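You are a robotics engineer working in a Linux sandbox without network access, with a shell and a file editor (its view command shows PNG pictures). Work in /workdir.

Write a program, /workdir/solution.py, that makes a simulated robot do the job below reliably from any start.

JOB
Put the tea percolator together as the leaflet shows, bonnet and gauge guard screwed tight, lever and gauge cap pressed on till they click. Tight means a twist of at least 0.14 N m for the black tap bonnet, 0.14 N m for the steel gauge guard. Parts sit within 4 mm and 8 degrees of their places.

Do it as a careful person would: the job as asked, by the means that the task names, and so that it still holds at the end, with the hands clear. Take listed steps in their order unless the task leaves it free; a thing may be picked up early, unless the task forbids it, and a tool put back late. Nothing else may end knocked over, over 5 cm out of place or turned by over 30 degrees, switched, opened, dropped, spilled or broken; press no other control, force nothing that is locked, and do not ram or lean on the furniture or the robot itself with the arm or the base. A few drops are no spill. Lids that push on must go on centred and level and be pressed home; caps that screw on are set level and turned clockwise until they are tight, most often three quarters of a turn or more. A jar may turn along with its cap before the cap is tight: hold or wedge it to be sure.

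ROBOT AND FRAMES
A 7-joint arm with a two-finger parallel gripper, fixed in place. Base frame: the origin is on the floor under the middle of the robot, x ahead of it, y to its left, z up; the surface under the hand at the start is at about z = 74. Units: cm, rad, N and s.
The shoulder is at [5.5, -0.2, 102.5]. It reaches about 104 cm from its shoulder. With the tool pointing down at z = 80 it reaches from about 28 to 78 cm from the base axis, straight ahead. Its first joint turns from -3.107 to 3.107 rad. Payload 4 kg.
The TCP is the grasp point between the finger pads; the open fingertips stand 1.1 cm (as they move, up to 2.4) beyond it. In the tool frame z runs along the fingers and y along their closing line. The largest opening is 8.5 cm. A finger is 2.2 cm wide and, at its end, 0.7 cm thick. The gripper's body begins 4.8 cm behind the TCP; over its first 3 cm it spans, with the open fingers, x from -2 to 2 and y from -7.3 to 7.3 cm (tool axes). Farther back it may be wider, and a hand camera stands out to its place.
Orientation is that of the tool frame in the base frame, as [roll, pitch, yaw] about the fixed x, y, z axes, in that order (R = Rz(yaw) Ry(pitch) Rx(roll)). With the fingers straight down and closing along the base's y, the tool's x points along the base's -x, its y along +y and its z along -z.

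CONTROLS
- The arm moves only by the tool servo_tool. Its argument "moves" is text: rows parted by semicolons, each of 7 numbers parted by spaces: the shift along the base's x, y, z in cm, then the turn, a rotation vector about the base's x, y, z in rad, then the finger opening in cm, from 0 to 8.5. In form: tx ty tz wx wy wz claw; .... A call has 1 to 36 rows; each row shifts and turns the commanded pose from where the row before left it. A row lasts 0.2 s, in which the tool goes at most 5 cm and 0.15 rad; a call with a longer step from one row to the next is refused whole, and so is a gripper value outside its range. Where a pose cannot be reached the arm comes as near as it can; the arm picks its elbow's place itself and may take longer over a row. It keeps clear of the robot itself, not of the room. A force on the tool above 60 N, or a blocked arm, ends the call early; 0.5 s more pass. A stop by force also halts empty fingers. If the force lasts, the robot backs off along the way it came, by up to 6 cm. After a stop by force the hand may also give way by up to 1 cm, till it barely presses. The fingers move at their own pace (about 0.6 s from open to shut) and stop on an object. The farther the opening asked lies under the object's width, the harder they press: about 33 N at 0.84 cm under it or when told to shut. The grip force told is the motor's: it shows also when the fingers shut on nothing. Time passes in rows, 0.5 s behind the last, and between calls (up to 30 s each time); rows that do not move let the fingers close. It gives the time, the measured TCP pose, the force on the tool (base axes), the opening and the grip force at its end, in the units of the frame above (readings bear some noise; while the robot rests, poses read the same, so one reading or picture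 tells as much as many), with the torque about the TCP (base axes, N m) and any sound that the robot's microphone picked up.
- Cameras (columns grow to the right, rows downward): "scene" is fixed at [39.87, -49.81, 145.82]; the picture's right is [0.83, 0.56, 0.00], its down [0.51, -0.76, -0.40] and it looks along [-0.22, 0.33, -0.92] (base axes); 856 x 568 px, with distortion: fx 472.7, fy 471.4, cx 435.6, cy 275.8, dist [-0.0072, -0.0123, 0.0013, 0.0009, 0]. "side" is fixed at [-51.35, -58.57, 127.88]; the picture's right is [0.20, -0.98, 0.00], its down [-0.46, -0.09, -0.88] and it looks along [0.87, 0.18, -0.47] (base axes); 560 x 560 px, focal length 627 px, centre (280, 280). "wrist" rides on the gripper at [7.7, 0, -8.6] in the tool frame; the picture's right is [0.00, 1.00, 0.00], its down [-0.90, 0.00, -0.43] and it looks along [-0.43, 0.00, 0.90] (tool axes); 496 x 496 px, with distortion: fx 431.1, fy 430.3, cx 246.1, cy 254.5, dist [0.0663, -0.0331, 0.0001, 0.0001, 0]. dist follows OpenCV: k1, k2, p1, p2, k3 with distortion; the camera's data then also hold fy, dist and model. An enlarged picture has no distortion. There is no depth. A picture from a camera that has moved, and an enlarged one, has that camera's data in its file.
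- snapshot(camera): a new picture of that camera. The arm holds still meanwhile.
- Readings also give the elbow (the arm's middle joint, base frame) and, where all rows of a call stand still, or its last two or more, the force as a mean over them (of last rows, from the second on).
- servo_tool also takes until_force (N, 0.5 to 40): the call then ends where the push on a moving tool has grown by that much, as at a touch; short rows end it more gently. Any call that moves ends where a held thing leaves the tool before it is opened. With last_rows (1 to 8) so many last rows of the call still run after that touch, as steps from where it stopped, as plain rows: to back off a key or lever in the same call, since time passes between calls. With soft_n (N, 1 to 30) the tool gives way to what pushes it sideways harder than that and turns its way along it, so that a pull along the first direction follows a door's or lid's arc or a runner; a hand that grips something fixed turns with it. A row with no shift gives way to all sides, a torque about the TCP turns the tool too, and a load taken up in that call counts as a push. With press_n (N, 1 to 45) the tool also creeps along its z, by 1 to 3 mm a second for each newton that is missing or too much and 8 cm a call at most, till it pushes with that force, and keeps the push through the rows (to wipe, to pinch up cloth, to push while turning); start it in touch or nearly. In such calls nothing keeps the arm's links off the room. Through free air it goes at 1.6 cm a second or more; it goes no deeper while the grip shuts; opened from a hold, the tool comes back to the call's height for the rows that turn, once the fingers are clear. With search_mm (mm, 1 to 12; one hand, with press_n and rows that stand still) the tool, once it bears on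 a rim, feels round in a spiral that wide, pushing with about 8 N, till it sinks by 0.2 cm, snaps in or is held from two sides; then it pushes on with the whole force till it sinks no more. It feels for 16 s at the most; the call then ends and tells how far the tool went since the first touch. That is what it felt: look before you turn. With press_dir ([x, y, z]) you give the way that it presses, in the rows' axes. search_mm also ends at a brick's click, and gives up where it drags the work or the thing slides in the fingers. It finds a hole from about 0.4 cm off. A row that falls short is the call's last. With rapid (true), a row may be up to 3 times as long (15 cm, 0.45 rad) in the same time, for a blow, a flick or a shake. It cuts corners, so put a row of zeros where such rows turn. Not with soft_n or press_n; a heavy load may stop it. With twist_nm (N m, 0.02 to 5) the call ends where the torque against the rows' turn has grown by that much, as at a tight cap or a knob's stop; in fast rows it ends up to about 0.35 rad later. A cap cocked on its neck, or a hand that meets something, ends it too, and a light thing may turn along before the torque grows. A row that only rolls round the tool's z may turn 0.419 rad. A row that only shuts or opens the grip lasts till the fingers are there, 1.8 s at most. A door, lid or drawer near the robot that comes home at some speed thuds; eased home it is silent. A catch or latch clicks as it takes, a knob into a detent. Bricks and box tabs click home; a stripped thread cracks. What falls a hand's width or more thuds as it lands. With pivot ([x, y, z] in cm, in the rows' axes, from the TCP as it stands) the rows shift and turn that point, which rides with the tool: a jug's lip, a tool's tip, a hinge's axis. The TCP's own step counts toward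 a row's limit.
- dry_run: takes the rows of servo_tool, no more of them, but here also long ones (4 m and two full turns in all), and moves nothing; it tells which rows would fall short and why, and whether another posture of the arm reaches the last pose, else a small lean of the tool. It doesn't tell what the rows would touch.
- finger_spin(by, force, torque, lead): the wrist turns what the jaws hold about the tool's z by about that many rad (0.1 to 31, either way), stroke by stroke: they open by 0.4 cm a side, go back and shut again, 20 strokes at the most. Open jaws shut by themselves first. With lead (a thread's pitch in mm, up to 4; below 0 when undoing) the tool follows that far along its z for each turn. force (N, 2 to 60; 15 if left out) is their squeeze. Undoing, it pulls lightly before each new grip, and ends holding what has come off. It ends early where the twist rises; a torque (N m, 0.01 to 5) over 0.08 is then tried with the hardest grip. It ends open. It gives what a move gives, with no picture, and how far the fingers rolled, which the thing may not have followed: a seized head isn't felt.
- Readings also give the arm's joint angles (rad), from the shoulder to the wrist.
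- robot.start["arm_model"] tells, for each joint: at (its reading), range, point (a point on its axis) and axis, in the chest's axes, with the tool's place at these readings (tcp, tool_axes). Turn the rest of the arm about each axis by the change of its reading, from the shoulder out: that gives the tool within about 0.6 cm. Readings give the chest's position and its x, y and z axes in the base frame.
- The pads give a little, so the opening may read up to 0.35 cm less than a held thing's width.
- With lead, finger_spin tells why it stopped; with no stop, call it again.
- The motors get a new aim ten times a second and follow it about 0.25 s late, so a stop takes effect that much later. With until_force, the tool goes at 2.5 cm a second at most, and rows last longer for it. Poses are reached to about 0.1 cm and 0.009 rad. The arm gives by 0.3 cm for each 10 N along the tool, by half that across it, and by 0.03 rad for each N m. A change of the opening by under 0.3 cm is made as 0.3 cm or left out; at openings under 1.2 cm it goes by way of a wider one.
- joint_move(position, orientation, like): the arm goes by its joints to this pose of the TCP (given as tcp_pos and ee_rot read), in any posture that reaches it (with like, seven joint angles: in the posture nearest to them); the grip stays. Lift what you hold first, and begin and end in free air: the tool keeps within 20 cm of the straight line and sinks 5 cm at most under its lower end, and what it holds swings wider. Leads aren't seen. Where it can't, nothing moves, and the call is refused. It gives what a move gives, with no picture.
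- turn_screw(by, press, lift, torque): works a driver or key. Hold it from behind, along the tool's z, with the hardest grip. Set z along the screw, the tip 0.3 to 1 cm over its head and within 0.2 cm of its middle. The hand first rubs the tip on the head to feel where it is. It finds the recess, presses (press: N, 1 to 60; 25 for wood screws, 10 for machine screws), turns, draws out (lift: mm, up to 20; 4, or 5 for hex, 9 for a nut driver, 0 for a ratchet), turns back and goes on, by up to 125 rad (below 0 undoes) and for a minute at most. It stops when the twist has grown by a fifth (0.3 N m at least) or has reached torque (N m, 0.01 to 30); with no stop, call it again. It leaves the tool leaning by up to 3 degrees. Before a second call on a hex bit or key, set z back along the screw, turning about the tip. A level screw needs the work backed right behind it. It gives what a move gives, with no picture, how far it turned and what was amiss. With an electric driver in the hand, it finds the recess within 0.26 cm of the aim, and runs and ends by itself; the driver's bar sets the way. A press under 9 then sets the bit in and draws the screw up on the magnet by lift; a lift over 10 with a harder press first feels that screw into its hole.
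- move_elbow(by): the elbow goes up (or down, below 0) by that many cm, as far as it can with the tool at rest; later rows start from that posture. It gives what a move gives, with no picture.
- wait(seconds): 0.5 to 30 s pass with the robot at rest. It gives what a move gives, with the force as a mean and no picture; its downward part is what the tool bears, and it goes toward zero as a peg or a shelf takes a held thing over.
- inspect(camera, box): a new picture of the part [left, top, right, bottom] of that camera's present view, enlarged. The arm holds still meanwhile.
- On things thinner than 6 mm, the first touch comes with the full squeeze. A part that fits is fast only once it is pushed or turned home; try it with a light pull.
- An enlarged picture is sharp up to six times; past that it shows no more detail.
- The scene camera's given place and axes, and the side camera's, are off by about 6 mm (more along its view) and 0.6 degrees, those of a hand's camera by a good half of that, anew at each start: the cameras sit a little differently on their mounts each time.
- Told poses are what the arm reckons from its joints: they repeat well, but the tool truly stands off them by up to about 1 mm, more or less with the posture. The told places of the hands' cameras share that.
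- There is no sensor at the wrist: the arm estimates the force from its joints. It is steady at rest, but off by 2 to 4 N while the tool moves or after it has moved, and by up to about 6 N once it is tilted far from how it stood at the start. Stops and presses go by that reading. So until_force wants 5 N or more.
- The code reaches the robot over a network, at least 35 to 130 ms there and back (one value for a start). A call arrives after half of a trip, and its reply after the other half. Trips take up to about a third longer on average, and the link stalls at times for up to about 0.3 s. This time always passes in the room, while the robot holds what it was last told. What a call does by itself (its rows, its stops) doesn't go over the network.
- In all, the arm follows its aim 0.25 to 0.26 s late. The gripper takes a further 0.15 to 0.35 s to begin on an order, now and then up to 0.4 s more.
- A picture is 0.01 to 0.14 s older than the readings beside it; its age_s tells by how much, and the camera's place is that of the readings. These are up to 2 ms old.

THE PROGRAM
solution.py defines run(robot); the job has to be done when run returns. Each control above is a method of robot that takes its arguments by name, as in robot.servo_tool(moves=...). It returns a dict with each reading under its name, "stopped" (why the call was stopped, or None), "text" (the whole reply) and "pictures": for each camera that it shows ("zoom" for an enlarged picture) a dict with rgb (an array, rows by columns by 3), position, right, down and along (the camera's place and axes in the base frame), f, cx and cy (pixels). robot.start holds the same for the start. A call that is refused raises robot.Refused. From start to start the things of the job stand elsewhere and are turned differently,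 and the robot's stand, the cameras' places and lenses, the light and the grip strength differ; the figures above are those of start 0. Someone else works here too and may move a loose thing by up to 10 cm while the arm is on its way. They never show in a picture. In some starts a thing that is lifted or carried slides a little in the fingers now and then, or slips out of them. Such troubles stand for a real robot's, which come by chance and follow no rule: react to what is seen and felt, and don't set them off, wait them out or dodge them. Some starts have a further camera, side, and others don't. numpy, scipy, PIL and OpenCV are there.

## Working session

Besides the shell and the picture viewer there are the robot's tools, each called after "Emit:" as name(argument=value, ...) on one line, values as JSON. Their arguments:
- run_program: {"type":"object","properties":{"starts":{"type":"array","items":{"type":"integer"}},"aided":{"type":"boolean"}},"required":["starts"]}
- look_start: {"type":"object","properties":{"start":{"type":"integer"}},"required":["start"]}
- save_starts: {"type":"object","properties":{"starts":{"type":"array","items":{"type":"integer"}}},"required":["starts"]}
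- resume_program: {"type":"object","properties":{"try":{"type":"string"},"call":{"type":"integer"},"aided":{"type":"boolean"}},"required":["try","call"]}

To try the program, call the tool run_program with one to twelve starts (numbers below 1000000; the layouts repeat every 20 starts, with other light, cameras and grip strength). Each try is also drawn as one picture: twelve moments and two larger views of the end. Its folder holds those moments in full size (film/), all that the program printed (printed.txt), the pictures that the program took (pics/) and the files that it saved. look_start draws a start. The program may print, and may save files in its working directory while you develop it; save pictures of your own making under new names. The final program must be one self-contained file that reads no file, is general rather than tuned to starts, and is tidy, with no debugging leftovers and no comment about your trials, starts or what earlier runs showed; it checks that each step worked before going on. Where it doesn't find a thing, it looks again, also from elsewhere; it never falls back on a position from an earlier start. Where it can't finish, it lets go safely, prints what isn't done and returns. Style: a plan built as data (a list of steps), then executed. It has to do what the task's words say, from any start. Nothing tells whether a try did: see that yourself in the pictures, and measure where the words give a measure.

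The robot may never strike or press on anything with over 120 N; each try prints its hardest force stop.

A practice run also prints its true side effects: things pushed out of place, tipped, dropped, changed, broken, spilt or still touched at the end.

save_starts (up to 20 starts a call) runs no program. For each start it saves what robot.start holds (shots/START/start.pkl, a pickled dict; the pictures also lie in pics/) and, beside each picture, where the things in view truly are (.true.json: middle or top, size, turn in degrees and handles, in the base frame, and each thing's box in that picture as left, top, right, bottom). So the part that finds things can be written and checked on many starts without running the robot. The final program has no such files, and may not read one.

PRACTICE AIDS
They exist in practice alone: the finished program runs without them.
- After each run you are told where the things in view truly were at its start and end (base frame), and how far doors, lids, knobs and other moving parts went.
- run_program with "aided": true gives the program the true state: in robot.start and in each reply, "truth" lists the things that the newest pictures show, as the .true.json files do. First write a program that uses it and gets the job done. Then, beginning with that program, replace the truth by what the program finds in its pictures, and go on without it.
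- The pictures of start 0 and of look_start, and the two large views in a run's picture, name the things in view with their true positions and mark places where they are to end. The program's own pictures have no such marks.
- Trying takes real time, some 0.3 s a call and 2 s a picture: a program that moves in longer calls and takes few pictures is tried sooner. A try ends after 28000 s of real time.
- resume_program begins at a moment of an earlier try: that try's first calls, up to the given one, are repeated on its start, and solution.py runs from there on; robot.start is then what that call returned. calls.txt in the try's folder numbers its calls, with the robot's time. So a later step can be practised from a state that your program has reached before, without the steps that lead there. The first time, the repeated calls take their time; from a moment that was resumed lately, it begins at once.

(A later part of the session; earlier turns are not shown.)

```bash
cd /workdir/runs; grep -v "^   #.*servo [0-9]*  \[[^|]*$\|^   #.*jump[^|]*$\|None \['mean force: [^']*'\]$" $(ls -d 0* | tail -1)/log.txt | cut -c1-260
```

```text
calib [ 0.501  0.057 -0.679  0.006  0.003  0.001] 0.331 1.697
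body 0.77 0.87 0.323 0.899 [ 35.492 -36.559  73.996] 134.974
site 17.75 [ 22.947 -23.973  86.196] [0.    0.029 0.   ] 0.488
STEP drip pan 0 real 27.898
choose drip pan 1.09 0.543 [ 0.    -3.938  2.96 ] 46.0 44.974 10.0
examine drip pan [ 17.891 -50.956  74.395] [-0.009  0.044 -0.005] -43.555 0.506 true [[17.9, -51.0, 75.4], -134.0, 0]
examine drip pan [ 18.039 -50.721  74.265] [ 0.148  0.236 -0.13 ] -43.611 0.827 true [[17.9, -51.0, 75.4], -134.0, 0]
in hand drip pan [-0.027 -0.052  0.173  0.012] 0.984 true offset [0.044 0.103 0.002] 0 w 5.6
MOVED grey drip pan [18.0, -51.0, 75.4] -134.0 0 #46 -> [18.0, -51.0, 78.4] -134.0 0 #47
MOVED grey drip pan [18.0, -51.0, 78.4] -134.0 0 #47 -> [17.9, -50.9, 101.7] -134.0 0 #48
MOVED grey drip pan [17.9, -50.9, 101.7] -134.0 0 #48 -> [16.6, -30.3, 101.6] -135.0 0 #49
MOVED grey drip pan [16.6, -30.3, 101.6] -135.0 0 #49 -> [16.7, -30.4, 82.5] -135.0 0 #50
in hand drip pan [-0.025 -0.049  0.162  0.015] 0.954 true offset [ 0.028  0.104 -0.043] 0 w 5.6
MOVED grey drip pan [16.7, -30.4, 82.6] -135.0 0 #51 -> [16.6, -30.4, 76.6] -135.0 0 #52
MOVED grey drip pan [16.6, -30.4, 76.6] -135.0 0 #52 -> [23.0, -24.0, 76.6] -135.0 0 #53
   #53 servo 10 {'until_force': 8} [ 20.15 -26.66  78.59] err [-0.01  0.09  0.02] [-0.001 -0.004 -0.003] F [-1.4, -1.5, -0.2] M [0.18, -0.37, 0.03] w 5.6 32.5 q7 2.28 t 70.4
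MOVED grey drip pan [22.9, -24.1, 76.5] -135.0 0 #55 -> [23.0, -24.1, 75.8] -135.0 0 #56
   #56 servo 5 {'until_force': 6} [ 20.12 -26.75  77.8 ] err [0.01 0.05 0.72] [ 0.001 -0.002 -0.002] F [-1.2, -0.5, 2.1] M [0.09, -0.23, 0.18] w 5.6 32.7 q7 2.28 t 74.0 | stopped in row 5: the force on the tool changed by as much as was asked []
touch drip pan [-0.026 -0.003  0.837] 0.6
examine drip pan [ 22.93  -23.905  74.595] [-0.017  0.068 -0.001] -45.169 0.928 true [[23.0, -24.1, 75.8], -135.0, 0]
STEP valve cup 0 real 48.304
choose valve cup 1.192 0.239 [0.    0.    4.585] -59.0 -59.0 0.0
examine valve cup [ 28.577 -54.951  74.378] [-0.023  0.049 -0.022] -44.0 0.913 true [[28.6, -55.0, 75.9], -134.0, 0]
examine valve cup [ 28.56  -54.933  74.328] [-0.017  0.019 -0.05 ] -44.0 0.952 true [[28.6, -55.0, 75.9], -134.0, 0]
in hand valve cup [-0.058 -0.006  0.087 -0.003] 0.391 true offset [ 0.053 -0.013 -0.022] 1 w 1.57
MOVED white valve cup [28.6, -55.0, 75.9] -134.0 1 #68 -> [28.6, -55.0, 78.9] -134.0 1 #69
MOVED white valve cup [28.6, -55.0, 78.9] -134.0 1 #69 -> [28.6, -55.0, 101.5] -134.0 1 #70
MOVED white valve cup [28.6, -55.0, 101.5] -134.0 1 #70 -> [23.0, -23.9, 101.5] -134.0 1 #71
MOVED white valve cup [23.0, -23.9, 101.5] -134.0 1 #71 -> [23.0, -24.0, 91.1] -134.0 1 #72
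in hand valve cup [-0.053 -0.009  0.099  0.002] 0.422 true offset [ 0.071 -0.053 -0.012] 1 w 1.57
MOVED white valve cup [23.0, -24.0, 91.1] -134.0 1 #73 -> [23.0, -24.0, 88.0] -134.0 1 #74
MOVED white valve cup [23.0, -24.0, 88.0] -134.0 1 #74 -> [23.0, -24.0, 85.7] -134.0 0 #75
   #75 servo 9 {'until_force': 6} [ 22.98 -24.04  88.78] err [ 0.02 -0.04  0.09] [-0.001 -0.001  0.   ] F [-1.6, -1.2, 3.2] M [0.22, -0.36, 0.19] w 1.57 5.5 q7 -0.06 t 106.1
touch valve cup [ 0.026 -0.042 10.192] 10.2
examine valve cup [ 22.927 -24.     84.206] [-0.02  -0.027  0.01 ] -44.0 0.891 true [[23.0, -24.0, 85.7], -134.0, 0]
STEP plunger 0 real 68.372
choose plunger 1.191 0.796 [0.    0.    5.598] -74.0 -59.0 0.0
examine plunger [  9.836 -38.388  74.399] [-0.064  0.112 -0.001] -44.0 0.619 true [[9.9, -38.5, 77.2], -134.0, 0]
examine plunger [  9.875 -38.414  74.404] [ 0.039 -0.027  0.005] -44.0 0.465 true [[9.9, -38.5, 77.2], -134.0, 0]
in hand plunger [-0.098  0.001  0.169  0.006] 0.464 true offset [ 0.125 -0.023 -0.002] 0 w 0.81
MOVED brass plunger [9.9, -38.5, 77.2] -134.0 0 #86 -> [9.8, -38.5, 80.2] -134.0 0 #87
MOVED brass plunger [9.8, -38.5, 80.2] -134.0 0 #87 -> [9.9, -38.4, 102.8] -134.0 0 #88
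MOVED brass plunger [9.9, -38.4, 102.8] -134.0 0 #88 -> [23.0, -24.0, 102.7] -119.0 0 #89
MOVED brass plunger [23.0, -24.0, 102.7] -119.0 0 #89 -> [23.0, -24.0, 93.4] -119.0 0 #90
in hand plunger [-0.089  0.001  0.044 -0.012] 0.709 true offset [ 0.045 -0.098  0.019] 0 w 0.81
MOVED brass plunger [23.0, -24.0, 93.4] -119.0 0 #91 -> [23.0, -24.0, 90.4] -119.0 0 #92
MOVED brass plunger [23.1, -24.0, 90.5] -119.0 0 #94 -> [22.9, -24.0, 90.3] -119.0 0 #95
MOVED brass plunger [23.1, -24.0, 90.4] -119.0 0 #96 -> [23.1, -24.0, 87.7] -119.0 0 #97
   #97 servo 11 {'until_force': 6} [ 23.03 -24.    90.54] err [ 0.03 -0.02  0.43] [ 0.002 -0.003 -0.001] F [-1.6, 0.3, 1.5] M [-0.1, -0.2, 0.19] w 0.81 27.8 q7 -0.1 t 133.4 | stopped in row 11: the force on the tool changed by as much as was asked []
touch plunger [ 0.076  0.001 10.953] 11.0
examine plunger [ 22.991 -23.978  84.995] [ 0.044 -0.005 -0.001] -29.0 0.709 true [[23.1, -24.0, 87.8], -119.0, 0]
STEP bonnet 0 real 85.424
choose bonnet 1.187 0.673 [0.    0.    2.817] -89.0 -89.0 0.0
examine bonnet [ 22.988 -59.984  74.396] [-0.112  0.116 -0.004] -44.0 0.869 true [[23.1, -60.1, 75.8], -134.0, 0]
examine bonnet [ 23.043 -59.992  74.369] [ 0.055 -0.008 -0.027] -44.0 0.551 true [[23.1, -60.1, 75.8], -134.0, 0]
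in hand bonnet [ 0.036  0.003 -0.008  0.007] 0.727 true offset [ 0.116 -0.012 -0.139] 1 w 3.83
MOVED black tap bonnet [23.0, -60.1, 75.8] -134.0 1 #108 -> [23.1, -60.1, 78.9] -134.0 1 #109
MOVED black tap bonnet [23.1, -60.1, 78.9] -134.0 1 #109 -> [23.1, -60.1, 101.4] -134.0 1 #110
MOVED black tap bonnet [23.1, -60.1, 101.4] -134.0 1 #110 -> [23.1, -24.0, 101.4] -134.0 1 #111
MOVED black tap bonnet [23.1, -24.0, 101.4] -134.0 1 #111 -> [23.1, -24.0, 93.1] -134.0 1 #112
in hand bonnet [0.011 0.    0.009 0.005] 0.856 true offset [ 0.014 -0.125 -0.028] 1 w 3.83
MOVED black tap bonnet [23.1, -24.0, 93.1] -134.0 1 #113 -> [23.1, -24.0, 90.2] -134.0 1 #114
MOVED black tap bonnet [23.1, -24.0, 90.2] -134.0 1 #114 -> [23.1, -24.0, 87.2] -134.0 0 #115
   #115 servo 12 {'until_force': 6} [ 22.99 -23.89  88.71] err [ 0.04 -0.    0.58] [ 0.    -0.005 -0.003] F [-2.1, -0.4, 0.9] M [-0.1, -0.34, 0.18] w 3.83 26.2 q7 -0.57 t 161.8 | stopped in row 12: the force on the tool changed by as much as was asked []
touch bonnet [ 0.054 -0.001 11.88 ] 11.8
   #116 servo 8 {'twist_nm': 0.3} [ 23.05 -23.96  88.66] err [ 0.06 -0.07  0.02] [-0.003 -0.003  0.003] F [-1.2, -2.4, -0.1] M [-0.12, -0.47, -0.01] w 3.83 26.4 q7 -2.04 t 164.1
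stroke -1.466 False 0.233 -0.05
   #121 servo 13 {'twist_nm': 0.3} [ 22.95 -23.96  88.5 ] err [ 0.02 -0.02 -0.05] [ 0.002  0.001 -0.003] F [0.5, -1.7, 0.6] M [0.13, 0.14, 0.02] w 3.89 31.1 q7 -1.42 t 176.3
stroke -2.296 False 0.599 -0.21
   #122 servo 5 {'twist_nm': 0.3} [ 22.97 -23.87  88.48] err [ 0.04  0.07 -0.03] [ 0.001 -0.001 -0.001] F [0.8, 5.6, -0.3] M [-0.42, 0.21, 0.08] w 3.89 31.3 q7 -2.3 t 178.3
stroke -0.884 False 0.739 -0.23
   #126 servo 13 {'twist_nm': 0.3} [ 22.99 -23.94  88.34] err [ 0.06  0.   -0.05] [ 0.005 -0.003  0.002] F [0.5, 0.0, 0.4] M [-0.1, -0.16, 0.02] w 3.97 32.7 q7 -1.45 t 190.3
stroke -2.445 False 1.129 -0.37
   #127 servo 5 {'twist_nm': 0.3} [ 22.98 -23.92  88.31] err [ 0.05  0.02 -0.03] [-0.001 -0.005  0.001] F [-1.2, 0.5, 1.4] M [-0.07, 0.14, 0.15] w 3.97 32.5 q7 -2.36 t 192.0
stroke -0.911 False 1.274 -0.4
   #131 servo 13 {'twist_nm': 0.3} [ 23.   -23.96  88.19] err [ 0.07 -0.02 -0.03] [ 0.005  0.004 -0.002] F [-1.4, -0.2, 0.4] M [-0.25, -0.15, -0.05] w 4.0 32.6 q7 -1.51 t 203.2
stroke -2.438 False 1.662 -0.52
   #132 servo 5 {'twist_nm': 0.3} [ 22.99 -23.94  88.16] err [ 0.06  0.   -0.02] [ 0.    -0.007  0.003] F [-2.3, 0.1, 2.9] M [-0.13, -0.33, 0.03] w 4.0 32.6 q7 -2.37 t 204.9
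stroke -0.852 False 1.797 -0.55
   #136 servo 13 {'twist_nm': 0.3} [ 22.86 -23.89  88.02] err [-0.07  0.05 -0.05] [0.005 0.002 2.088] F [-2.0, 0.1, 0.5] M [0.05, -0.34, -0.08] w 4.0 33.1 q7 -0.14 t 215.0 | stopped in row 7: the torque grew by the amount asked []
stroke -1.043 True 1.963 -0.69
   #137 servo 15 {'twist_nm': 0.35} [ 22.88 -23.87  88.02] err [0.02 0.02 0.  ] [ 0.002 -0.     0.159] F [-2.0, 1.4, 1.0] M [-0.09, -0.17, 0.15] w 4.0 32.6 q7 -0.24 t 218.4 | stopped in row 8: the torque grew by the amount asked []
confirm -0.102 True 1.979
   #138 servo 9 {'twist_nm': 0.3} [ 22.91 -23.89  88.02] err [ 0.03 -0.02  0.08] [-0.002 -0.005  2.489] F [-2.2, 0.1, -0.1] M [0.21, -0.33, -0.15] w 3.97 32.7 q7 -0.28 t 219.3 | stopped in row 2: the torque grew by the amount asked []
stroke -0.036 True 1.985 -0.69
   #139 servo 15 {'twist_nm': 0.35} [ 22.97 -23.9   88.02] err [ 0.06 -0.01  0.  ] [-0.002  0.003  0.056] F [-0.9, -0.3, -0.7] M [-0.01, -0.17, -0.09] w 3.89 33.2 q7 -0.49 t 224.1 | stopped in row 14: the torque grew by the amount asked []
confirm -0.21 True 2.019
   #140 servo 8 {'twist_nm': 0.3} [ 22.99 -23.86  88.01] err [0.02 0.04 0.06] [ 0.001 -0.002  2.293] F [0.2, 2.2, -0.3] M [-0.22, -0.11, 0.07] w 3.83 33.1 q7 -0.48 t 225.0 | stopped in row 2: the torque grew by the amount asked []
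stroke 0.009 True 2.017 -0.7
   #141 servo 15 {'twist_nm': 0.35} [ 23.   -23.86  88.  ] err [ 0.01  0.   -0.01] [-0.001  0.002  0.285] F [-0.4, 0.7, 0.3] M [-0.18, -0.08, 0.15] w 3.89 32.4 q7 -0.49 t 226.2 | stopped in row 3: the torque grew by the amount asked []
confirm -0.014 True 2.019
examine bonnet [ 23.036 -23.891  85.218] [0.089 0.082 0.022] -44.0 0.753 true [[23.1, -24.0, 86.6], -134.0, 0]
STEP lever 0 real 150.68
choose lever 1.152 0.73 [0.  0.  5.6] -134.0 -135.026 0.0
examine lever [ 18.625 -64.845  74.407] [-0.075  0.055  0.007] -42.768 0.553 true [[18.7, -64.9, 77.5], -134.0, 0]
examine lever [ 18.597 -64.878  74.522] [-0.028 -0.033  0.115] -42.701 0.62 true [[18.7, -64.9, 77.5], -134.0, 0]
in hand lever [-0.132  0.013  0.181  0.   ] 0.621 true offset [-0.079 -0.175  0.007] 0 w 0.99
MOVED red tap lever [18.8, -64.9, 77.5] -133.0 0 #152 -> [18.7, -64.9, 80.6] -133.0 0 #153
MOVED red tap lever [18.7, -64.9, 80.6] -133.0 0 #153 -> [18.0, -60.9, 103.0] -133.0 0 #154
MOVED red tap lever [18.0, -60.9, 103.0] -133.0 0 #154 -> [23.1, -23.9, 103.0] -135.0 1 #155
MOVED red tap lever [23.1, -23.9, 103.0] -135.0 1 #155 -> [23.1, -23.9, 97.0] -135.0 1 #156
in hand lever [-0.137 -0.008  0.184 -0.007] 0.597 true offset [-0.1   -0.049  0.038] 1 w 0.99
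MOVED red tap lever [23.1, -23.9, 97.0] -135.0 1 #157 -> [23.1, -24.0, 94.0] -135.0 1 #158
MOVED red tap lever [23.1, -24.0, 94.0] -135.0 1 #158 -> [23.1, -24.0, 91.2] -135.0 1 #159
   #159 servo 12 {'until_force': 6} [ 22.95 -24.02  93.77] err [-0.03 -0.02  0.71] [ 0.005 -0.002  0.003] F [-1.2, -0.2, 0.0] M [0.07, -0.29, 0.13] w 0.99 33.1 q7 -1.38 t 252.8 | stopped in row 11: the force on the tool changed by as much as was asked []
touch lever [ 0.023  0.002 14.212] 14.0
   #160 servo 9 {'press_n': 24} [ 22.93 -24.03  93.62] err [-0.02 -0.01 -0.15] [-0.003  0.003 -0.002] F [-3.7, 3.1, 23.4] M [0.3, -0.08, 0.13] w 0.99 33.1 q7 -1.39 t 255.2 | None ['mean force: [-3.54, 2.89, 21.4]', 'heard: snap']
pressed lever [-0.012 -0.024 14.061] ['heard: snap']
examine lever [ 23.063 -23.877  87.997] [0.115 0.096 0.001] -45.239 0.463 true [[23.1, -24.0, 91.1], -135.0, 0]
site 11.65 [ 27.275 -28.285  85.846] [0.016 0.032 0.   ] 0.757
STEP seal 0 real 173.202
choose seal 1.192 0.212 [0.   0.   3.25] -74.0 -59.0 0.0
examine seal [ 14.321 -69.403  74.389] [-0.079  0.097 -0.011] -44.0 0.834 true [[14.4, -69.5, 75.2], -134.0, 0]
examine seal [ 14.353 -69.41   74.341] [ 0.031 -0.007 -0.048] -44.0 0.51 true [[14.4, -69.5, 75.2], -134.0, 0]
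in hand seal [-0.082  0.006  0.134 -0.002] 0.77 true offset [ 0.115 -0.01  -0.011] 1 w 1.19
MOVED orange gauge seal [14.4, -69.5, 75.2] -134.0 1 #176 -> [14.4, -69.5, 78.3] -134.0 1 #177
MOVED orange gauge seal [14.4, -69.5, 78.3] -134.0 1 #177 -> [13.4, -61.2, 100.7] -134.0 1 #178
MOVED orange gauge seal [13.4, -61.2, 100.7] -134.0 1 #178 -> [27.3, -28.3, 100.8] -119.0 1 #179
MOVED orange gauge seal [27.3, -28.3, 100.8] -119.0 1 #179 -> [27.3, -28.3, 90.0] -119.0 1 #180
in hand seal [-0.09   0.008  0.129 -0.007] 0.58 true offset [ 0.08  -0.021  0.049] 1 w 1.19
MOVED orange gauge seal [27.3, -28.3, 90.0] -119.0 1 #181 -> [27.3, -28.3, 87.0] -119.0 1 #182
MOVED orange gauge seal [27.3, -28.3, 87.0] -119.0 1 #182 -> [27.3, -28.3, 86.0] -119.0 0 #183
   #183 servo 4 {'until_force': 6} [ 27.26 -28.29  88.41] err [-0.   -0.01  0.1 ] [ 0.002  0.004 -0.003] F [-0.8, 0.3, 1.3] M [-0.08, -0.01, 0.04] w 1.19 10.3 q7 -0.1 t 289.6 | stopped in row 4: the force on the tool changed by as much as was asked []
touch seal [-0.015 -0.007 11.203] 11.2
examine seal [ 27.206 -28.268  85.196] [-0.068  0.017 -0.   ] -29.0 0.608 true [[27.4, -28.3, 86.0], -119.0, 0]
STEP guard 0 real 192.788
choose guard 1.2 0.795 [ 0.    0.   10.38] -89.0 -59.0 0.0
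examine guard [  7.011 -52.954  74.383] [ 0.011  0.046 -0.017] -44.0 0.828 true [[7.0, -53.0, 78.9], -134.0, 0]
examine guard [  6.991 -52.915  74.296] [-0.02   0.039 -0.088] -44.0 0.749 true [[7.0, -53.0, 78.9], -134.0, 0]
in hand guard [-0.087  0.029  0.057 -0.004] 0.72 true offset [ 0.045  0.038 -0.017] 0 w 2.03
MOVED steel gauge guard [7.0, -53.0, 78.9] -134.0 0 #197 -> [7.1, -53.0, 81.9] -134.0 0 #198
MOVED steel gauge guard [7.1, -53.0, 81.9] -134.0 0 #198 -> [7.1, -52.8, 104.5] -134.0 0 #199
MOVED steel gauge guard [7.1, -52.8, 104.5] -134.0 0 #199 -> [27.3, -28.3, 104.5] -104.0 0 #200
MOVED steel gauge guard [27.3, -28.3, 104.5] -104.0 0 #200 -> [27.3, -28.3, 94.7] -104.0 0 #201
in hand guard [-0.108  0.016  0.068 -0.005] 0.663 true offset [-0.054 -0.068  0.024] 0 w 2.03
MOVED steel gauge guard [27.3, -28.2, 94.7] -104.0 0 #202 -> [27.3, -28.3, 91.7] -104.0 0 #203
MOVED steel gauge guard [27.3, -28.3, 91.7] -104.0 0 #203 -> [27.4, -28.3, 89.9] -104.0 0 #204
   #204 servo 8 {'until_force': 6} [ 27.31 -28.24  95.8 ] err [0.08 0.01 0.5 ] [-0.002 -0.001 -0.002] F [-0.6, 0.9, 0.5] M [-0.18, -0.14, 0.01] w 2.03 32.7 q7 -0.11 t 321.9 | stopped in row 8: the force on the tool changed by as much as was asked []
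touch guard [ 0.088 -0.011 11.398] 11.4
   #205 servo 9 {'twist_nm': 0.3} [ 27.31 -28.23  95.75] err [0.   0.01 0.04] [-0.001 -0.003  0.005] F [1.4, 2.1, -0.7] M [-0.03, -0.12, 0.07] w 2.03 33.0 q7 -2.09 t 325.6
stroke -1.979 False 0.315 -0.05
   #209 servo 13 {'twist_nm': 0.3} [ 27.23 -28.26  95.56] err [-0.08 -0.02 -0.03] [ 0.001 -0.006 -0.004] F [-1.8, -0.7, 1.6] M [0.0, -0.27, -0.02] w 2.03 32.9 q7 -1.47 t 336.9
stroke -2.531 False 0.718 -0.24
   #210 servo 5 {'twist_nm': 0.3} [ 27.25 -28.15  95.54] err [-0.06  0.09 -0.01] [-0.    -0.004  0.   ] F [-0.1, 2.1, 0.8] M [0.01, -0.39, -0.08] w 2.03 32.7 q7 -2.36 t 338.5
stroke -0.887 False 0.859 -0.26
   #215 servo 13 {'twist_nm': 0.3} [ 27.29 -28.24  95.34] err [-0.12  0.04 -0.07] [-0.001 -0.002 -0.005] F [-3.3, 0.8, -0.1] M [-0.04, -0.08, 0.07] w 2.03 32.8 q7 -1.61 t 351.4
stroke -2.711 False 1.29 -0.46
   #216 servo 4 {'twist_nm': 0.3} [ 27.3  -28.17  95.34] err [-0.11  0.1  -0.03] [-0.002 -0.006 -0.004] F [-4.6, 3.3, -1.7] M [-0.22, -0.02, -0.02] w 2.03 32.3 q7 -2.34 t 353.0
stroke -0.731 False 1.407 -0.46
< truncated lines 150-156 >
...0.     0.176] F [-1.7, 0.5, 0.5] M [-0.2, -0.3, 0.24] w 2.03 33.1 q7 0.36 t 384.4 | stopped in row 8: the torque grew by the amount asked []
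confirm -0.091 True 2.085
   #229 servo 11 {'twist_nm': 0.3} [ 27.27 -28.2   95.07] err [0.07 0.06 0.03] [0.002 0.002 0.005] F [-1.1, 2.2, 4.3] M [-0.21, 0.04, 0.21] w 2.03 33.1 q7 -1.89 t 388.5
stroke -2.249 False 2.443 -0.73
   #230 servo 4 {'twist_nm': 0.3} [ 27.32 -28.2   95.02] err [0.12 0.06 0.01] [ 0.002 -0.003  0.001] F [0.6, 2.3, 0.9] M [-0.04, -0.22, 0.19] w 2.03 33.2 q7 -2.63 t 389.9
stroke -0.739 False 2.56 -0.78
   #235 servo 7 {'twist_nm': 0.3} [ 27.22 -28.31  95.07] err [-0.03 -0.05 -0.09] [-0.     0.004  1.057] F [-1.7, -0.8, 0.3] M [-0.12, -0.31, 0.05] w 2.09 32.7 q7 0.83 t 401.2 | stopped in row 5: the torque grew by the amount asked []
stroke -0.419 True 2.627 -0.73
   #236 servo 15 {'twist_nm': 0.35} [ 27.24 -28.28  95.06] err [ 0.02  0.03 -0.01] [ 0.002 -0.001  0.004] F [-1.9, 1.0, 1.5] M [-0.18, -0.32, 0.21] w 2.09 32.8 q7 0.6 t 406.1
confirm -0.227 False 2.663
   #237 servo 5 {'twist_nm': 0.3} [ 27.27 -28.17  95.  ] err [ 0.05  0.14 -0.03] [ 0.002 -0.004  0.005] F [0.3, 2.8, 1.1] M [0.11, -0.31, 0.32] w 2.03 32.9 q7 -0.27 t 408.2
stroke -0.867 False 2.801 -0.8
   #238 servo 2 {'twist_nm': 0.3} [ 27.31 -28.28  94.99] err [ 0.09  0.03 -0.03] [-0.001  0.     0.002] F [-1.7, -0.8, 0.6] M [0.03, -0.58, 0.02] w 2.09 32.6 q7 -0.6 t 409.2
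stroke -0.33 False 2.854 -0.81
   #239 servo 32 {'twist_nm': 0.35} [ 27.31 -28.3   94.99] err [0.09 0.01 0.02] [0.    0.003 1.414] F [-1.1, 0.5, -0.6] M [-0.14, -0.27, -0.03] w 2.03 32.6 q7 -0.77 t 410.9 | stopped in row 5: the torque grew by the amount asked []
stroke -0.176 True 2.882 -0.81
   #240 servo 15 {'twist_nm': 0.35} [ 27.3  -28.26  94.98] err [-0.01  0.04 -0.01] [0.    0.001 0.008] F [-1.0, 0.9, 0.4] M [-0.14, -0.26, 0.23] w 2.09 33.1 q7 -1.04 t 416.5
confirm -0.272 False 2.925
   #241 servo 32 {'twist_nm': 0.35} [ 27.32 -28.25  94.94] err [0.01 0.05 0.  ] [ 0.003 -0.002  0.009] F [1.1, 2.8, 1.2] M [-0.11, -0.11, 0.21] w 2.09 32.6 q7 -2.55 t 423.5
stroke -1.505 False 3.164 -0.86
   #245 servo 32 {'twist_nm': 0.35} [ 27.34 -28.31  94.97] err [ 0.03 -0.01  0.08] [0.004 0.001 0.01 ] F [-1.9, -0.6, -0.8] M [0.01, -0.43, 0.03] w 2.09 32.2 q7 0.32 t 442.4
stroke -1.279 False 3.368 -0.83
   #246 servo 32 {'twist_nm': 0.35} [ 27.34 -28.3   94.94] err [0.03 0.   0.1 ] [ 0.005 -0.002  0.798] F [0.0, 0.6, 1.8] M [-0.23, -0.08, -0.02] w 2.09 32.5 q7 -0.3 t 448.7 | stopped in row 17: the torque grew by the amount asked []
stroke -0.618 True 3.466 -0.86
   #247 servo 15 {'twist_nm': 0.35} [ 27.35 -28.31  94.93] err [ 0.01 -0.01 -0.01] [-0.002 -0.001  0.006] F [-0.9, 0.6, -0.3] M [-0.09, -0.17, 0.14] w 2.09 32.6 q7 -0.51 t 454.3
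confirm -0.216 False 3.501
   #248 servo 32 {'twist_nm': 0.35} [ 27.28 -28.26  94.88] err [-0.06  0.04 -0.01] [0.001 0.004 0.013] F [-1.2, -0.1, 0.7] M [-0.03, -0.14, 0.08] w 2.09 32.8 q7 -1.83 t 462.5
stroke -1.318 False 3.711 -0.92
   #249 servo 20 {'twist_nm': 0.35} [ 27.31 -28.23  94.88] err [-0.03  0.07  0.02] [0.004 0.001 0.007] F [-2.6, 1.9, 0.4] M [-0.07, -0.3, 0.19] w 2.09 32.6 q7 -2.7 t 468.6
stroke -0.868 False 3.849 -0.92
   #254 servo 32 {'twist_nm': 0.35} [ 27.32 -28.29  95.21] err [ 0.05 -0.02  0.11] [-0.002 -0.003  1.167] F [-0.6, -0.1, 0.2] M [-0.12, -0.26, 0.02] w 2.03 32.0 q7 1.39 t 483.1 | stopped in row 10: the torque grew by the amount asked []
stroke -0.372 True 3.908 -0.59
   #255 servo 15 {'twist_nm': 0.35} [ 27.34 -28.26  95.2 ] err [ 0.02  0.03 -0.01] [-0.001  0.003  0.003] F [-0.4, 1.2, 2.1] M [-0.32, -0.17, 0.05] w 2.09 32.4 q7 1.14 t 487.9
confirm -0.246 False 3.947
   #256 servo 32 {'twist_nm': 0.35} [ 27.32 -28.27  95.17] err [0.   0.02 0.01] [ 0.002 -0.001  0.005] F [0.4, -1.0, 0.8] M [0.0, 0.06, 0.08] w 2.09 32.6 q7 -0.13 t 498.9
stroke -1.269 False 4.149 -0.63
   #257 servo 32 {'twist_nm': 0.35} [ 27.31 -28.27  95.25] err [-0.01  0.02  0.14] [ 0.001 -0.003  0.011] F [-1.0, 0.4, 0.0] M [-0.24, -0.3, 0.08] w 2.09 33.0 q7 -1.38 t 509.1
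stroke -1.246 False 4.347 -0.55
   #258 servo 29 {'twist_nm': 0.35} [ 27.32 -28.24  95.2 ] err [0.   0.05 0.14] [-0.    -0.     0.015] F [-1.3, 1.5, -0.1] M [-0.43, -0.21, 0.14] w 2.09 32.9 q7 -2.62 t 518.7
stroke -1.243 False 4.545 -0.6
   #266 servo 32 {'twist_nm': 0.35} [ 27.32 -28.28  95.24] err [ 0.07 -0.04  0.18] [-0.005 -0.002  0.019] F [1.6, -0.5, 0.3] M [-0.28, -0.11, 0.23] w 2.09 32.6 q7 0.44 t 539.7
stroke -1.316 False 4.755 -0.56
   #267 servo 32 {'twist_nm': 0.35} [ 27.29 -28.2   95.21] err [0.04 0.04 0.2 ] [ 0.003 -0.001  0.022] F [-1.3, 0.5, -0.1] M [-0.2, -0.32, 0.36] w 2.09 32.6 q7 -0.78 t 547.1
stroke -1.223 False 4.949 -0.59
   #268 servo 32 {'twist_nm': 0.35} [ 27.3  -28.25  95.21] err [ 0.05 -0.01  0.25] [-0.002 -0.001  0.027] F [-0.7, -0.8, 0.4] M [0.05, -0.15, 0.26] w 2.09 33.1 q7 -2.09 t 554.2
stroke -1.313 False 5.158 -0.59
   #273 servo 32 {'twist_nm': 0.35} [ 27.32 -28.31  95.24] err [ 0.05 -0.02  0.01] [-0.001 -0.002  1.541] F [0.2, -0.1, 1.8] M [-0.05, -0.23, 0.11] w 2.03 32.5 q7 1.77 t 564.6 | stopped in row 3: the torque grew by the amount asked []
stroke -0.047 True 5.166 -0.56
   #274 servo 15 {'twist_nm': 0.35} [ 27.29 -28.25  95.24] err [-0.03  0.06  0.  ] [-0.001  0.003 -0.001] F [-0.5, -0.2, 0.8] M [-0.11, -0.18, 0.05] w 2.09 32.5 q7 1.51 t 569.1
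confirm -0.253 False 5.206
   #275 servo 32 {'twist_nm': 0.35} [ 27.32 -28.3   95.2 ] err [0.   0.01 0.01] [-0.002 -0.     0.004] F [-1.3, 0.8, 0.2] M [-0.13, -0.15, 0.03] w 2.09 32.4 q7 0.2 t 577.7
stroke -1.311 False 5.415 -0.6
   #276 servo 32 {'twist_nm': 0.35} [ 27.31 -28.32  95.21] err [-0.01 -0.01  0.07] [ 0.    -0.001  0.004] F [-1.3, 0.7, 0.3] M [-0.03, -0.23, 0.01] w 2.09 32.9 q7 -1.02 t 588.6
stroke -1.221 False 5.609 -0.59
examine guard [ 27.187 -28.247  84.79 ] [-0.088  0.038 -0.006] -14.0 0.535 true [[27.4, -28.3, 89.3], -104.0, 0]
STEP tube 0 real 386.969
choose tube 1.199 0.318 [0.  0.  9.7] -89.0 -59.0 0.0
examine tube [  5.694 -42.769  74.396] [-0.006  0.031 -0.004] -44.0 0.705 true [[5.7, -42.8, 78.7], -134.0, 0]
examine tube [  5.704 -42.832  74.533] [ 0.01  -0.063  0.136] -44.0 0.613 true [[5.7, -42.8, 78.7], -134.0, 0]
in hand tube [ 0.024  0.001 -0.042  0.006] 0.629 true offset [ 0.031 -0.023 -0.004] 0 w 1.16
MOVED clear gauge tube [5.7, -42.8, 78.7] -134.0 0 #289 -> [5.7, -42.8, 81.7] -134.0 0 #290
MOVED clear gauge tube [5.7, -42.8, 81.7] -134.0 0 #290 -> [5.8, -42.7, 104.3] -134.0 0 #291
MOVED clear gauge tube [5.8, -42.7, 104.3] -134.0 0 #291 -> [27.2, -28.1, 104.3] -104.0 1 #292
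MOVED clear gauge tube [27.2, -28.1, 104.3] -104.0 1 #292 -> [27.2, -28.2, 101.5] -104.0 1 #293
in hand tube [-0.102 -0.     0.011 -0.004] 0.71 true offset [-0.045 -0.062 -0.013] 1 w 1.16
MOVED clear gauge tube [27.2, -28.2, 101.5] -104.0 1 #294 -> [27.2, -28.2, 98.5] -104.0 1 #295
MOVED clear gauge tube [27.2, -28.3, 98.5] -104.0 1 #299 -> [27.2, -28.2, 91.1] -104.0 1 #300
   #300 servo 27 {'until_force': 6} [ 27.18 -28.24  96.55] err [ 0.07 -0.01  0.51] [-0.002 -0.005 -0.004] F [-0.4, -0.8, 2.7] M [-0.02, -0.15, 0.06] w 1.16 18.9 q7 -0.11 t 627.5 | stopped in row 27: the force on the tool changed by as much as was asked []
touch tube [-0.02  -0.013 12.821] 12.8
examine tube [ 27.14  -28.132  86.795] [-0.135  0.153 -0.001] -14.0 0.709 true [[27.3, -28.2, 91.1], -104.0, 0]
STEP cap 0 real 406.627
choose cap 1.196 0.745 [0.    0.    2.638] -89.0 -29.0 0.0
examine cap [  2.337 -57.806  74.386] [-0.063  0.094 -0.014] -44.0 0.766 true [[2.4, -57.9, 75.9], -134.0, 0]
examine cap [  2.341 -57.815  74.412] [ 0.004 -0.009  0.026] -44.0 0.622 true [[2.4, -57.9, 75.9], -134.0, 0]
in hand cap [-0.05   0.018  0.005 -0.001] 0.718 true offset [ 0.095 -0.056 -0.064] 1 w 2.73
MOVED blue gauge cap [2.4, -57.9, 76.0] -134.0 1 #313 -> [2.4, -57.9, 78.9] -134.0 1 #314
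MOVED blue gauge cap [2.4, -57.9, 78.9] -134.0 1 #314 -> [2.4, -57.8, 101.6] -134.0 1 #315
MOVED blue gauge cap [2.4, -57.8, 101.6] -134.0 1 #315 -> [27.2, -28.2, 101.6] -73.0 1 #316
MOVED blue gauge cap [27.2, -28.2, 101.6] -73.0 1 #316 -> [27.2, -28.3, 100.3] -73.0 1 #317
in hand cap [-0.063  0.018  0.001 -0.005] 0.709 true offset [-0.046 -0.02  -0.004] 1 w 2.73
MOVED blue gauge cap [27.2, -28.2, 100.3] -73.0 1 #318 -> [27.2, -28.2, 97.4] -74.0 1 #319
MOVED blue gauge cap [27.2, -28.2, 97.4] -74.0 1 #319 -> [27.3, -28.3, 94.6] -74.0 1 #320
   #320 servo 12 {'until_force': 6} [ 27.25 -28.26  95.7 ] err [ 0.09 -0.02  0.6 ] [-0.003 -0.001  0.004] F [0.3, 0.7, 1.5] M [-0.15, -0.04, 0.2] w 2.73 26.2 q7 0.42 t 660.3 | stopped in row 12: the force on the tool changed by as much as was asked []
touch cap [ 0.001  0.006 19.   ] 18.9
   #321 servo 9 {'press_n': 16} [ 27.31 -28.24  95.55] err [ 0.06  0.02 -0.15] [-0.003 -0.006 -0.001] F [0.0, 2.5, 15.9] M [-0.01, -0.2, 0.16] w 2.73 26.5 q7 0.43 t 662.7 | None ['mean force: [0.19, 2.1, 14.01]', 'heard: snap']
pressed cap [ 0.077  0.017 18.851] ['heard: snap']
examine cap [ 27.235 -28.234  92.895] [-0.039  0.051 -0.001] 16.0 0.748 true [[27.4, -28.3, 94.5], -73.0, 0]
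site 0.0 [ 35.463 -36.529  82.896] [-0.029  0.029  0.   ] 0.55
STEP stem 0 real 431.675
choose stem 1.192 0.793 [ 0.   0.  13.2] -89.0 -59.0 0.0
examine stem [ -1.711 -50.894  74.385] [-0.011  0.106 -0.015] -44.0 0.72 true [[-1.7, -51.0, 80.8], -134.0, 0]
examine stem [ -1.707 -50.868  74.321] [ 0.004  0.026 -0.064] -44.0 0.594 true [[-1.7, -51.0, 80.8], -134.0, 0]
in hand stem [-0.049 -0.02   0.024 -0.004] 0.747 true offset [ 0.106  0.011 -0.014] 0 w 0.96
MOVED steel riser stem [-1.7, -51.0, 80.8] -134.0 0 #338 -> [-1.7, -51.0, 83.7] -134.0 0 #339
MOVED steel riser stem [-1.7, -51.0, 83.7] -134.0 0 #339 -> [-1.5, -50.9, 106.5] -134.0 0 #340
MOVED steel riser stem [-1.5, -50.9, 106.5] -134.0 0 #340 -> [35.6, -36.5, 106.4] -104.0 0 #341
MOVED steel riser stem [35.6, -36.5, 106.4] -104.0 0 #341 -> [35.5, -36.5, 92.7] -104.0 0 #342
in hand stem [-0.049 -0.017 -0.016 -0.006] 0.823 true offset [-0.013 -0.021 -0.025] 0 w 0.96
MOVED steel riser stem [35.4, -36.5, 92.7] -104.0 0 #343 -> [35.5, -36.5, 89.7] -104.0 0 #344
MOVED steel riser stem [35.5, -36.5, 89.7] -104.0 0 #344 -> [35.5, -36.6, 88.4] -104.0 0 #345
   #345 servo 6 {'until_force': 6} [ 35.46 -36.55  95.25] err [-0.01 -0.05  0.51] [-0.     0.002  0.002] F [0.1, -0.3, 1.3] M [-0.03, -0.06, 0.11] w 0.96 32.9 q7 -0.12 t 701.7 | stopped in row 6: the force on the tool changed by as much as was asked []
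touch stem [-0.039 -0.054  8.009] 8.0
examine stem [ 35.343 -36.479  81.991] [-0.12   0.05  -0.005] -14.0 0.679 true [[35.4, -36.5, 88.4], -104.0, 0]
STEP basket 0 real 447.503
choose basket 1.199 0.767 [0.    0.    4.389] -15.0 -30.0 0.0
examine basket [ 66.905 -15.445  74.39 ] [ 0.005 -0.045 -0.01 ] -45.0 0.606 true [[66.9, -15.4, 76.4], -135.0, 0]
examine basket [ 66.841 -15.397  74.171] [-0.064  0.048 -0.219] -45.0 0.651 true [[66.9, -15.4, 76.4], -135.0, 0]
in hand basket [-0.162 -0.011  0.215 -0.01 ] 0.805 true offset [-0.017 -0.025 -0.01 ] 0 w 1.65
MOVED steel tea basket [66.9, -15.4, 76.4] -127.0 0 #356 -> [67.0, -15.4, 79.5] -127.0 0 #357
MOVED steel tea basket [67.0, -15.4, 79.5] -127.0 0 #357 -> [65.1, -14.9, 102.0] -127.0 0 #358
MOVED steel tea basket [65.1, -14.9, 102.0] -127.0 0 #358 -> [35.2, -36.5, 102.0] -142.0 0 #359
MOVED steel tea basket [35.2, -36.5, 102.0] -142.0 0 #359 -> [35.2, -36.5, 100.2] -142.0 0 #360
in hand basket [-0.174 -0.014  0.22  -0.012] 0.788 true offset [-0.132  0.043  0.05 ] 0 w 1.65
MOVED steel tea basket [35.2, -36.5, 100.2] -142.0 0 #361 -> [35.2, -36.4, 97.2] -142.0 0 #362
MOVED steel tea basket [35.2, -36.4, 97.2] -142.0 0 #362 -> [35.3, -36.5, 91.5] -142.0 0 #363
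   #363 servo 21 {'until_force': 6} [ 35.36 -36.52  93.9 ] err [ 0.07 -0.07  0.5 ] [ 0.002 -0.001  0.001] F [-0.5, 0.3, 1.9] M [-0.27, -0.21, -0.01] w 1.65 25.7 q7 0.39 t 727.8 | stopped in row 21: the force on the tool changed by as much as was asked []
touch basket [-0.045 -0.016 15.504] 15.5
examine basket [ 35.28  -36.459  89.487] [-0.183  0.071 -0.009] -60.0 0.599 true [[35.4, -36.5, 91.5], -143.0, 0]
STEP cover 0 real 468.299
choose cover 1.197 0.795 [0.    0.    3.276] -30.0 -45.0 0.0
examine cover [ 56.95  -25.324  74.402] [-0.05  -0.024  0.002] -45.0 0.755 true [[57.0, -25.3, 75.7], -135.0, 0]
examine cover [ 56.959 -25.311  74.417] [0.009 0.013 0.014] -45.0 0.695 true [[57.0, -25.3, 75.7], -135.0, 0]
in hand cover [-0.13  -0.005  0.063 -0.024] 0.666 true offset [ 0.031 -0.027  0.002] 0 w 2.12
MOVED steel basket cover [57.0, -25.3, 75.7] -135.0 0 #374 -> [56.9, -25.3, 78.7] -135.0 0 #375
MOVED steel basket cover [56.9, -25.3, 78.7] -135.0 0 #375 -> [56.8, -25.3, 101.3] -135.0 0 #376
MOVED steel basket cover [56.8, -25.3, 101.3] -135.0 0 #376 -> [35.3, -36.5, 101.3] -150.0 0 #377
MOVED steel basket cover [35.3, -36.5, 101.3] -150.0 0 #377 -> [35.3, -36.5, 99.5] -150.0 0 #378
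in hand cover [-0.095 -0.007  0.042 -0.016] 0.643 true offset [ 0.037 -0.028  0.002] 0 w 2.12
MOVED steel basket cover [35.3, -36.5, 99.5] -150.0 0 #379 -> [35.3, -36.5, 96.5] -150.0 0 #380
MOVED steel basket cover [35.3, -36.5, 96.5] -150.0 0 #380 -> [35.3, -36.4, 94.2] -150.0 0 #381
   #381 servo 10 {'until_force': 6} [ 35.24 -36.48  96.23] err [-0.05  0.01  0.53] [-0.    -0.004 -0.001] F [-1.8, -0.6, 1.7] M [0.08, -0.37, 0.11] w 2.12 31.7 q7 0.16 t 750.5 | stopped in row 10: the force on the tool changed by as much as was asked []
touch cover [-0.223  0.076 18.926] 18.9
examine cover [ 35.215 -36.432  92.901] [-0.248  0.097  0.005] -60.0 0.721 true [[35.3, -36.4, 94.2], -150.0, 0]
STEP lid 0 real 482.283
choose lid 1.196 0.795 [0.    0.    5.309] -15.0 -45.0 0.0
examine lid [49.482 -8.038 74.391] [-0.118 -0.038 -0.009] -45.0 0.876 true [[49.6, -8.0, 76.8], -135.0, 0]
examine lid [49.482 -8.025 74.392] [-0.001  0.013  0.   ] -45.0 0.726 true [[49.6, -8.0, 76.8], -135.0, 0]
in hand lid [-0.045 -0.005  0.022 -0.005] 0.819 true offset [ 0.007 -0.043 -0.059] 0 w 3.16
MOVED percolator lid [49.5, -8.0, 76.9] -135.0 0 #392 -> [49.5, -8.0, 79.9] -135.0 0 #393
MOVED percolator lid [49.5, -8.0, 79.9] -135.0 0 #393 -> [49.5, -7.9, 102.5] -135.0 0 #394
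MOVED percolator lid [49.5, -7.9, 102.5] -135.0 0 #394 -> [35.5, -36.6, 102.4] -165.0 0 #395
in hand lid [-0.045 -0.005  0.012 -0.006] 0.811 true offset [ 0.021 -0.087  0.011] 0 w 3.16
MOVED percolator lid [35.5, -36.6, 102.4] -165.0 0 #396 -> [35.5, -36.6, 99.4] -165.0 0 #397
MOVED percolator lid [35.5, -36.6, 99.4] -165.0 0 #397 -> [35.5, -36.6, 98.2] -165.0 0 #398
   #398 servo 6 {'until_force': 6} [ 35.46 -36.58 101.01] err [ 0.01 -0.06  0.5 ] [-0.     0.003 -0.   ] F [-1.6, 1.1, 1.9] M [-0.17, -0.31, 0.03] w 3.16 27.9 q7 0.14 t 772.8 | stopped in row 6: the force on the tool changed by as much as was asked []
touch lid [-0.009 -0.057 21.695] 21.7
pressed lid [ 0.003 -0.048 21.685] []
examine lid [ 35.456 -36.538  95.684] [-0.007 -0.009 -0.011] -75.0 0.867 true [[35.5, -36.6, 98.1], -165.0, 0]
```

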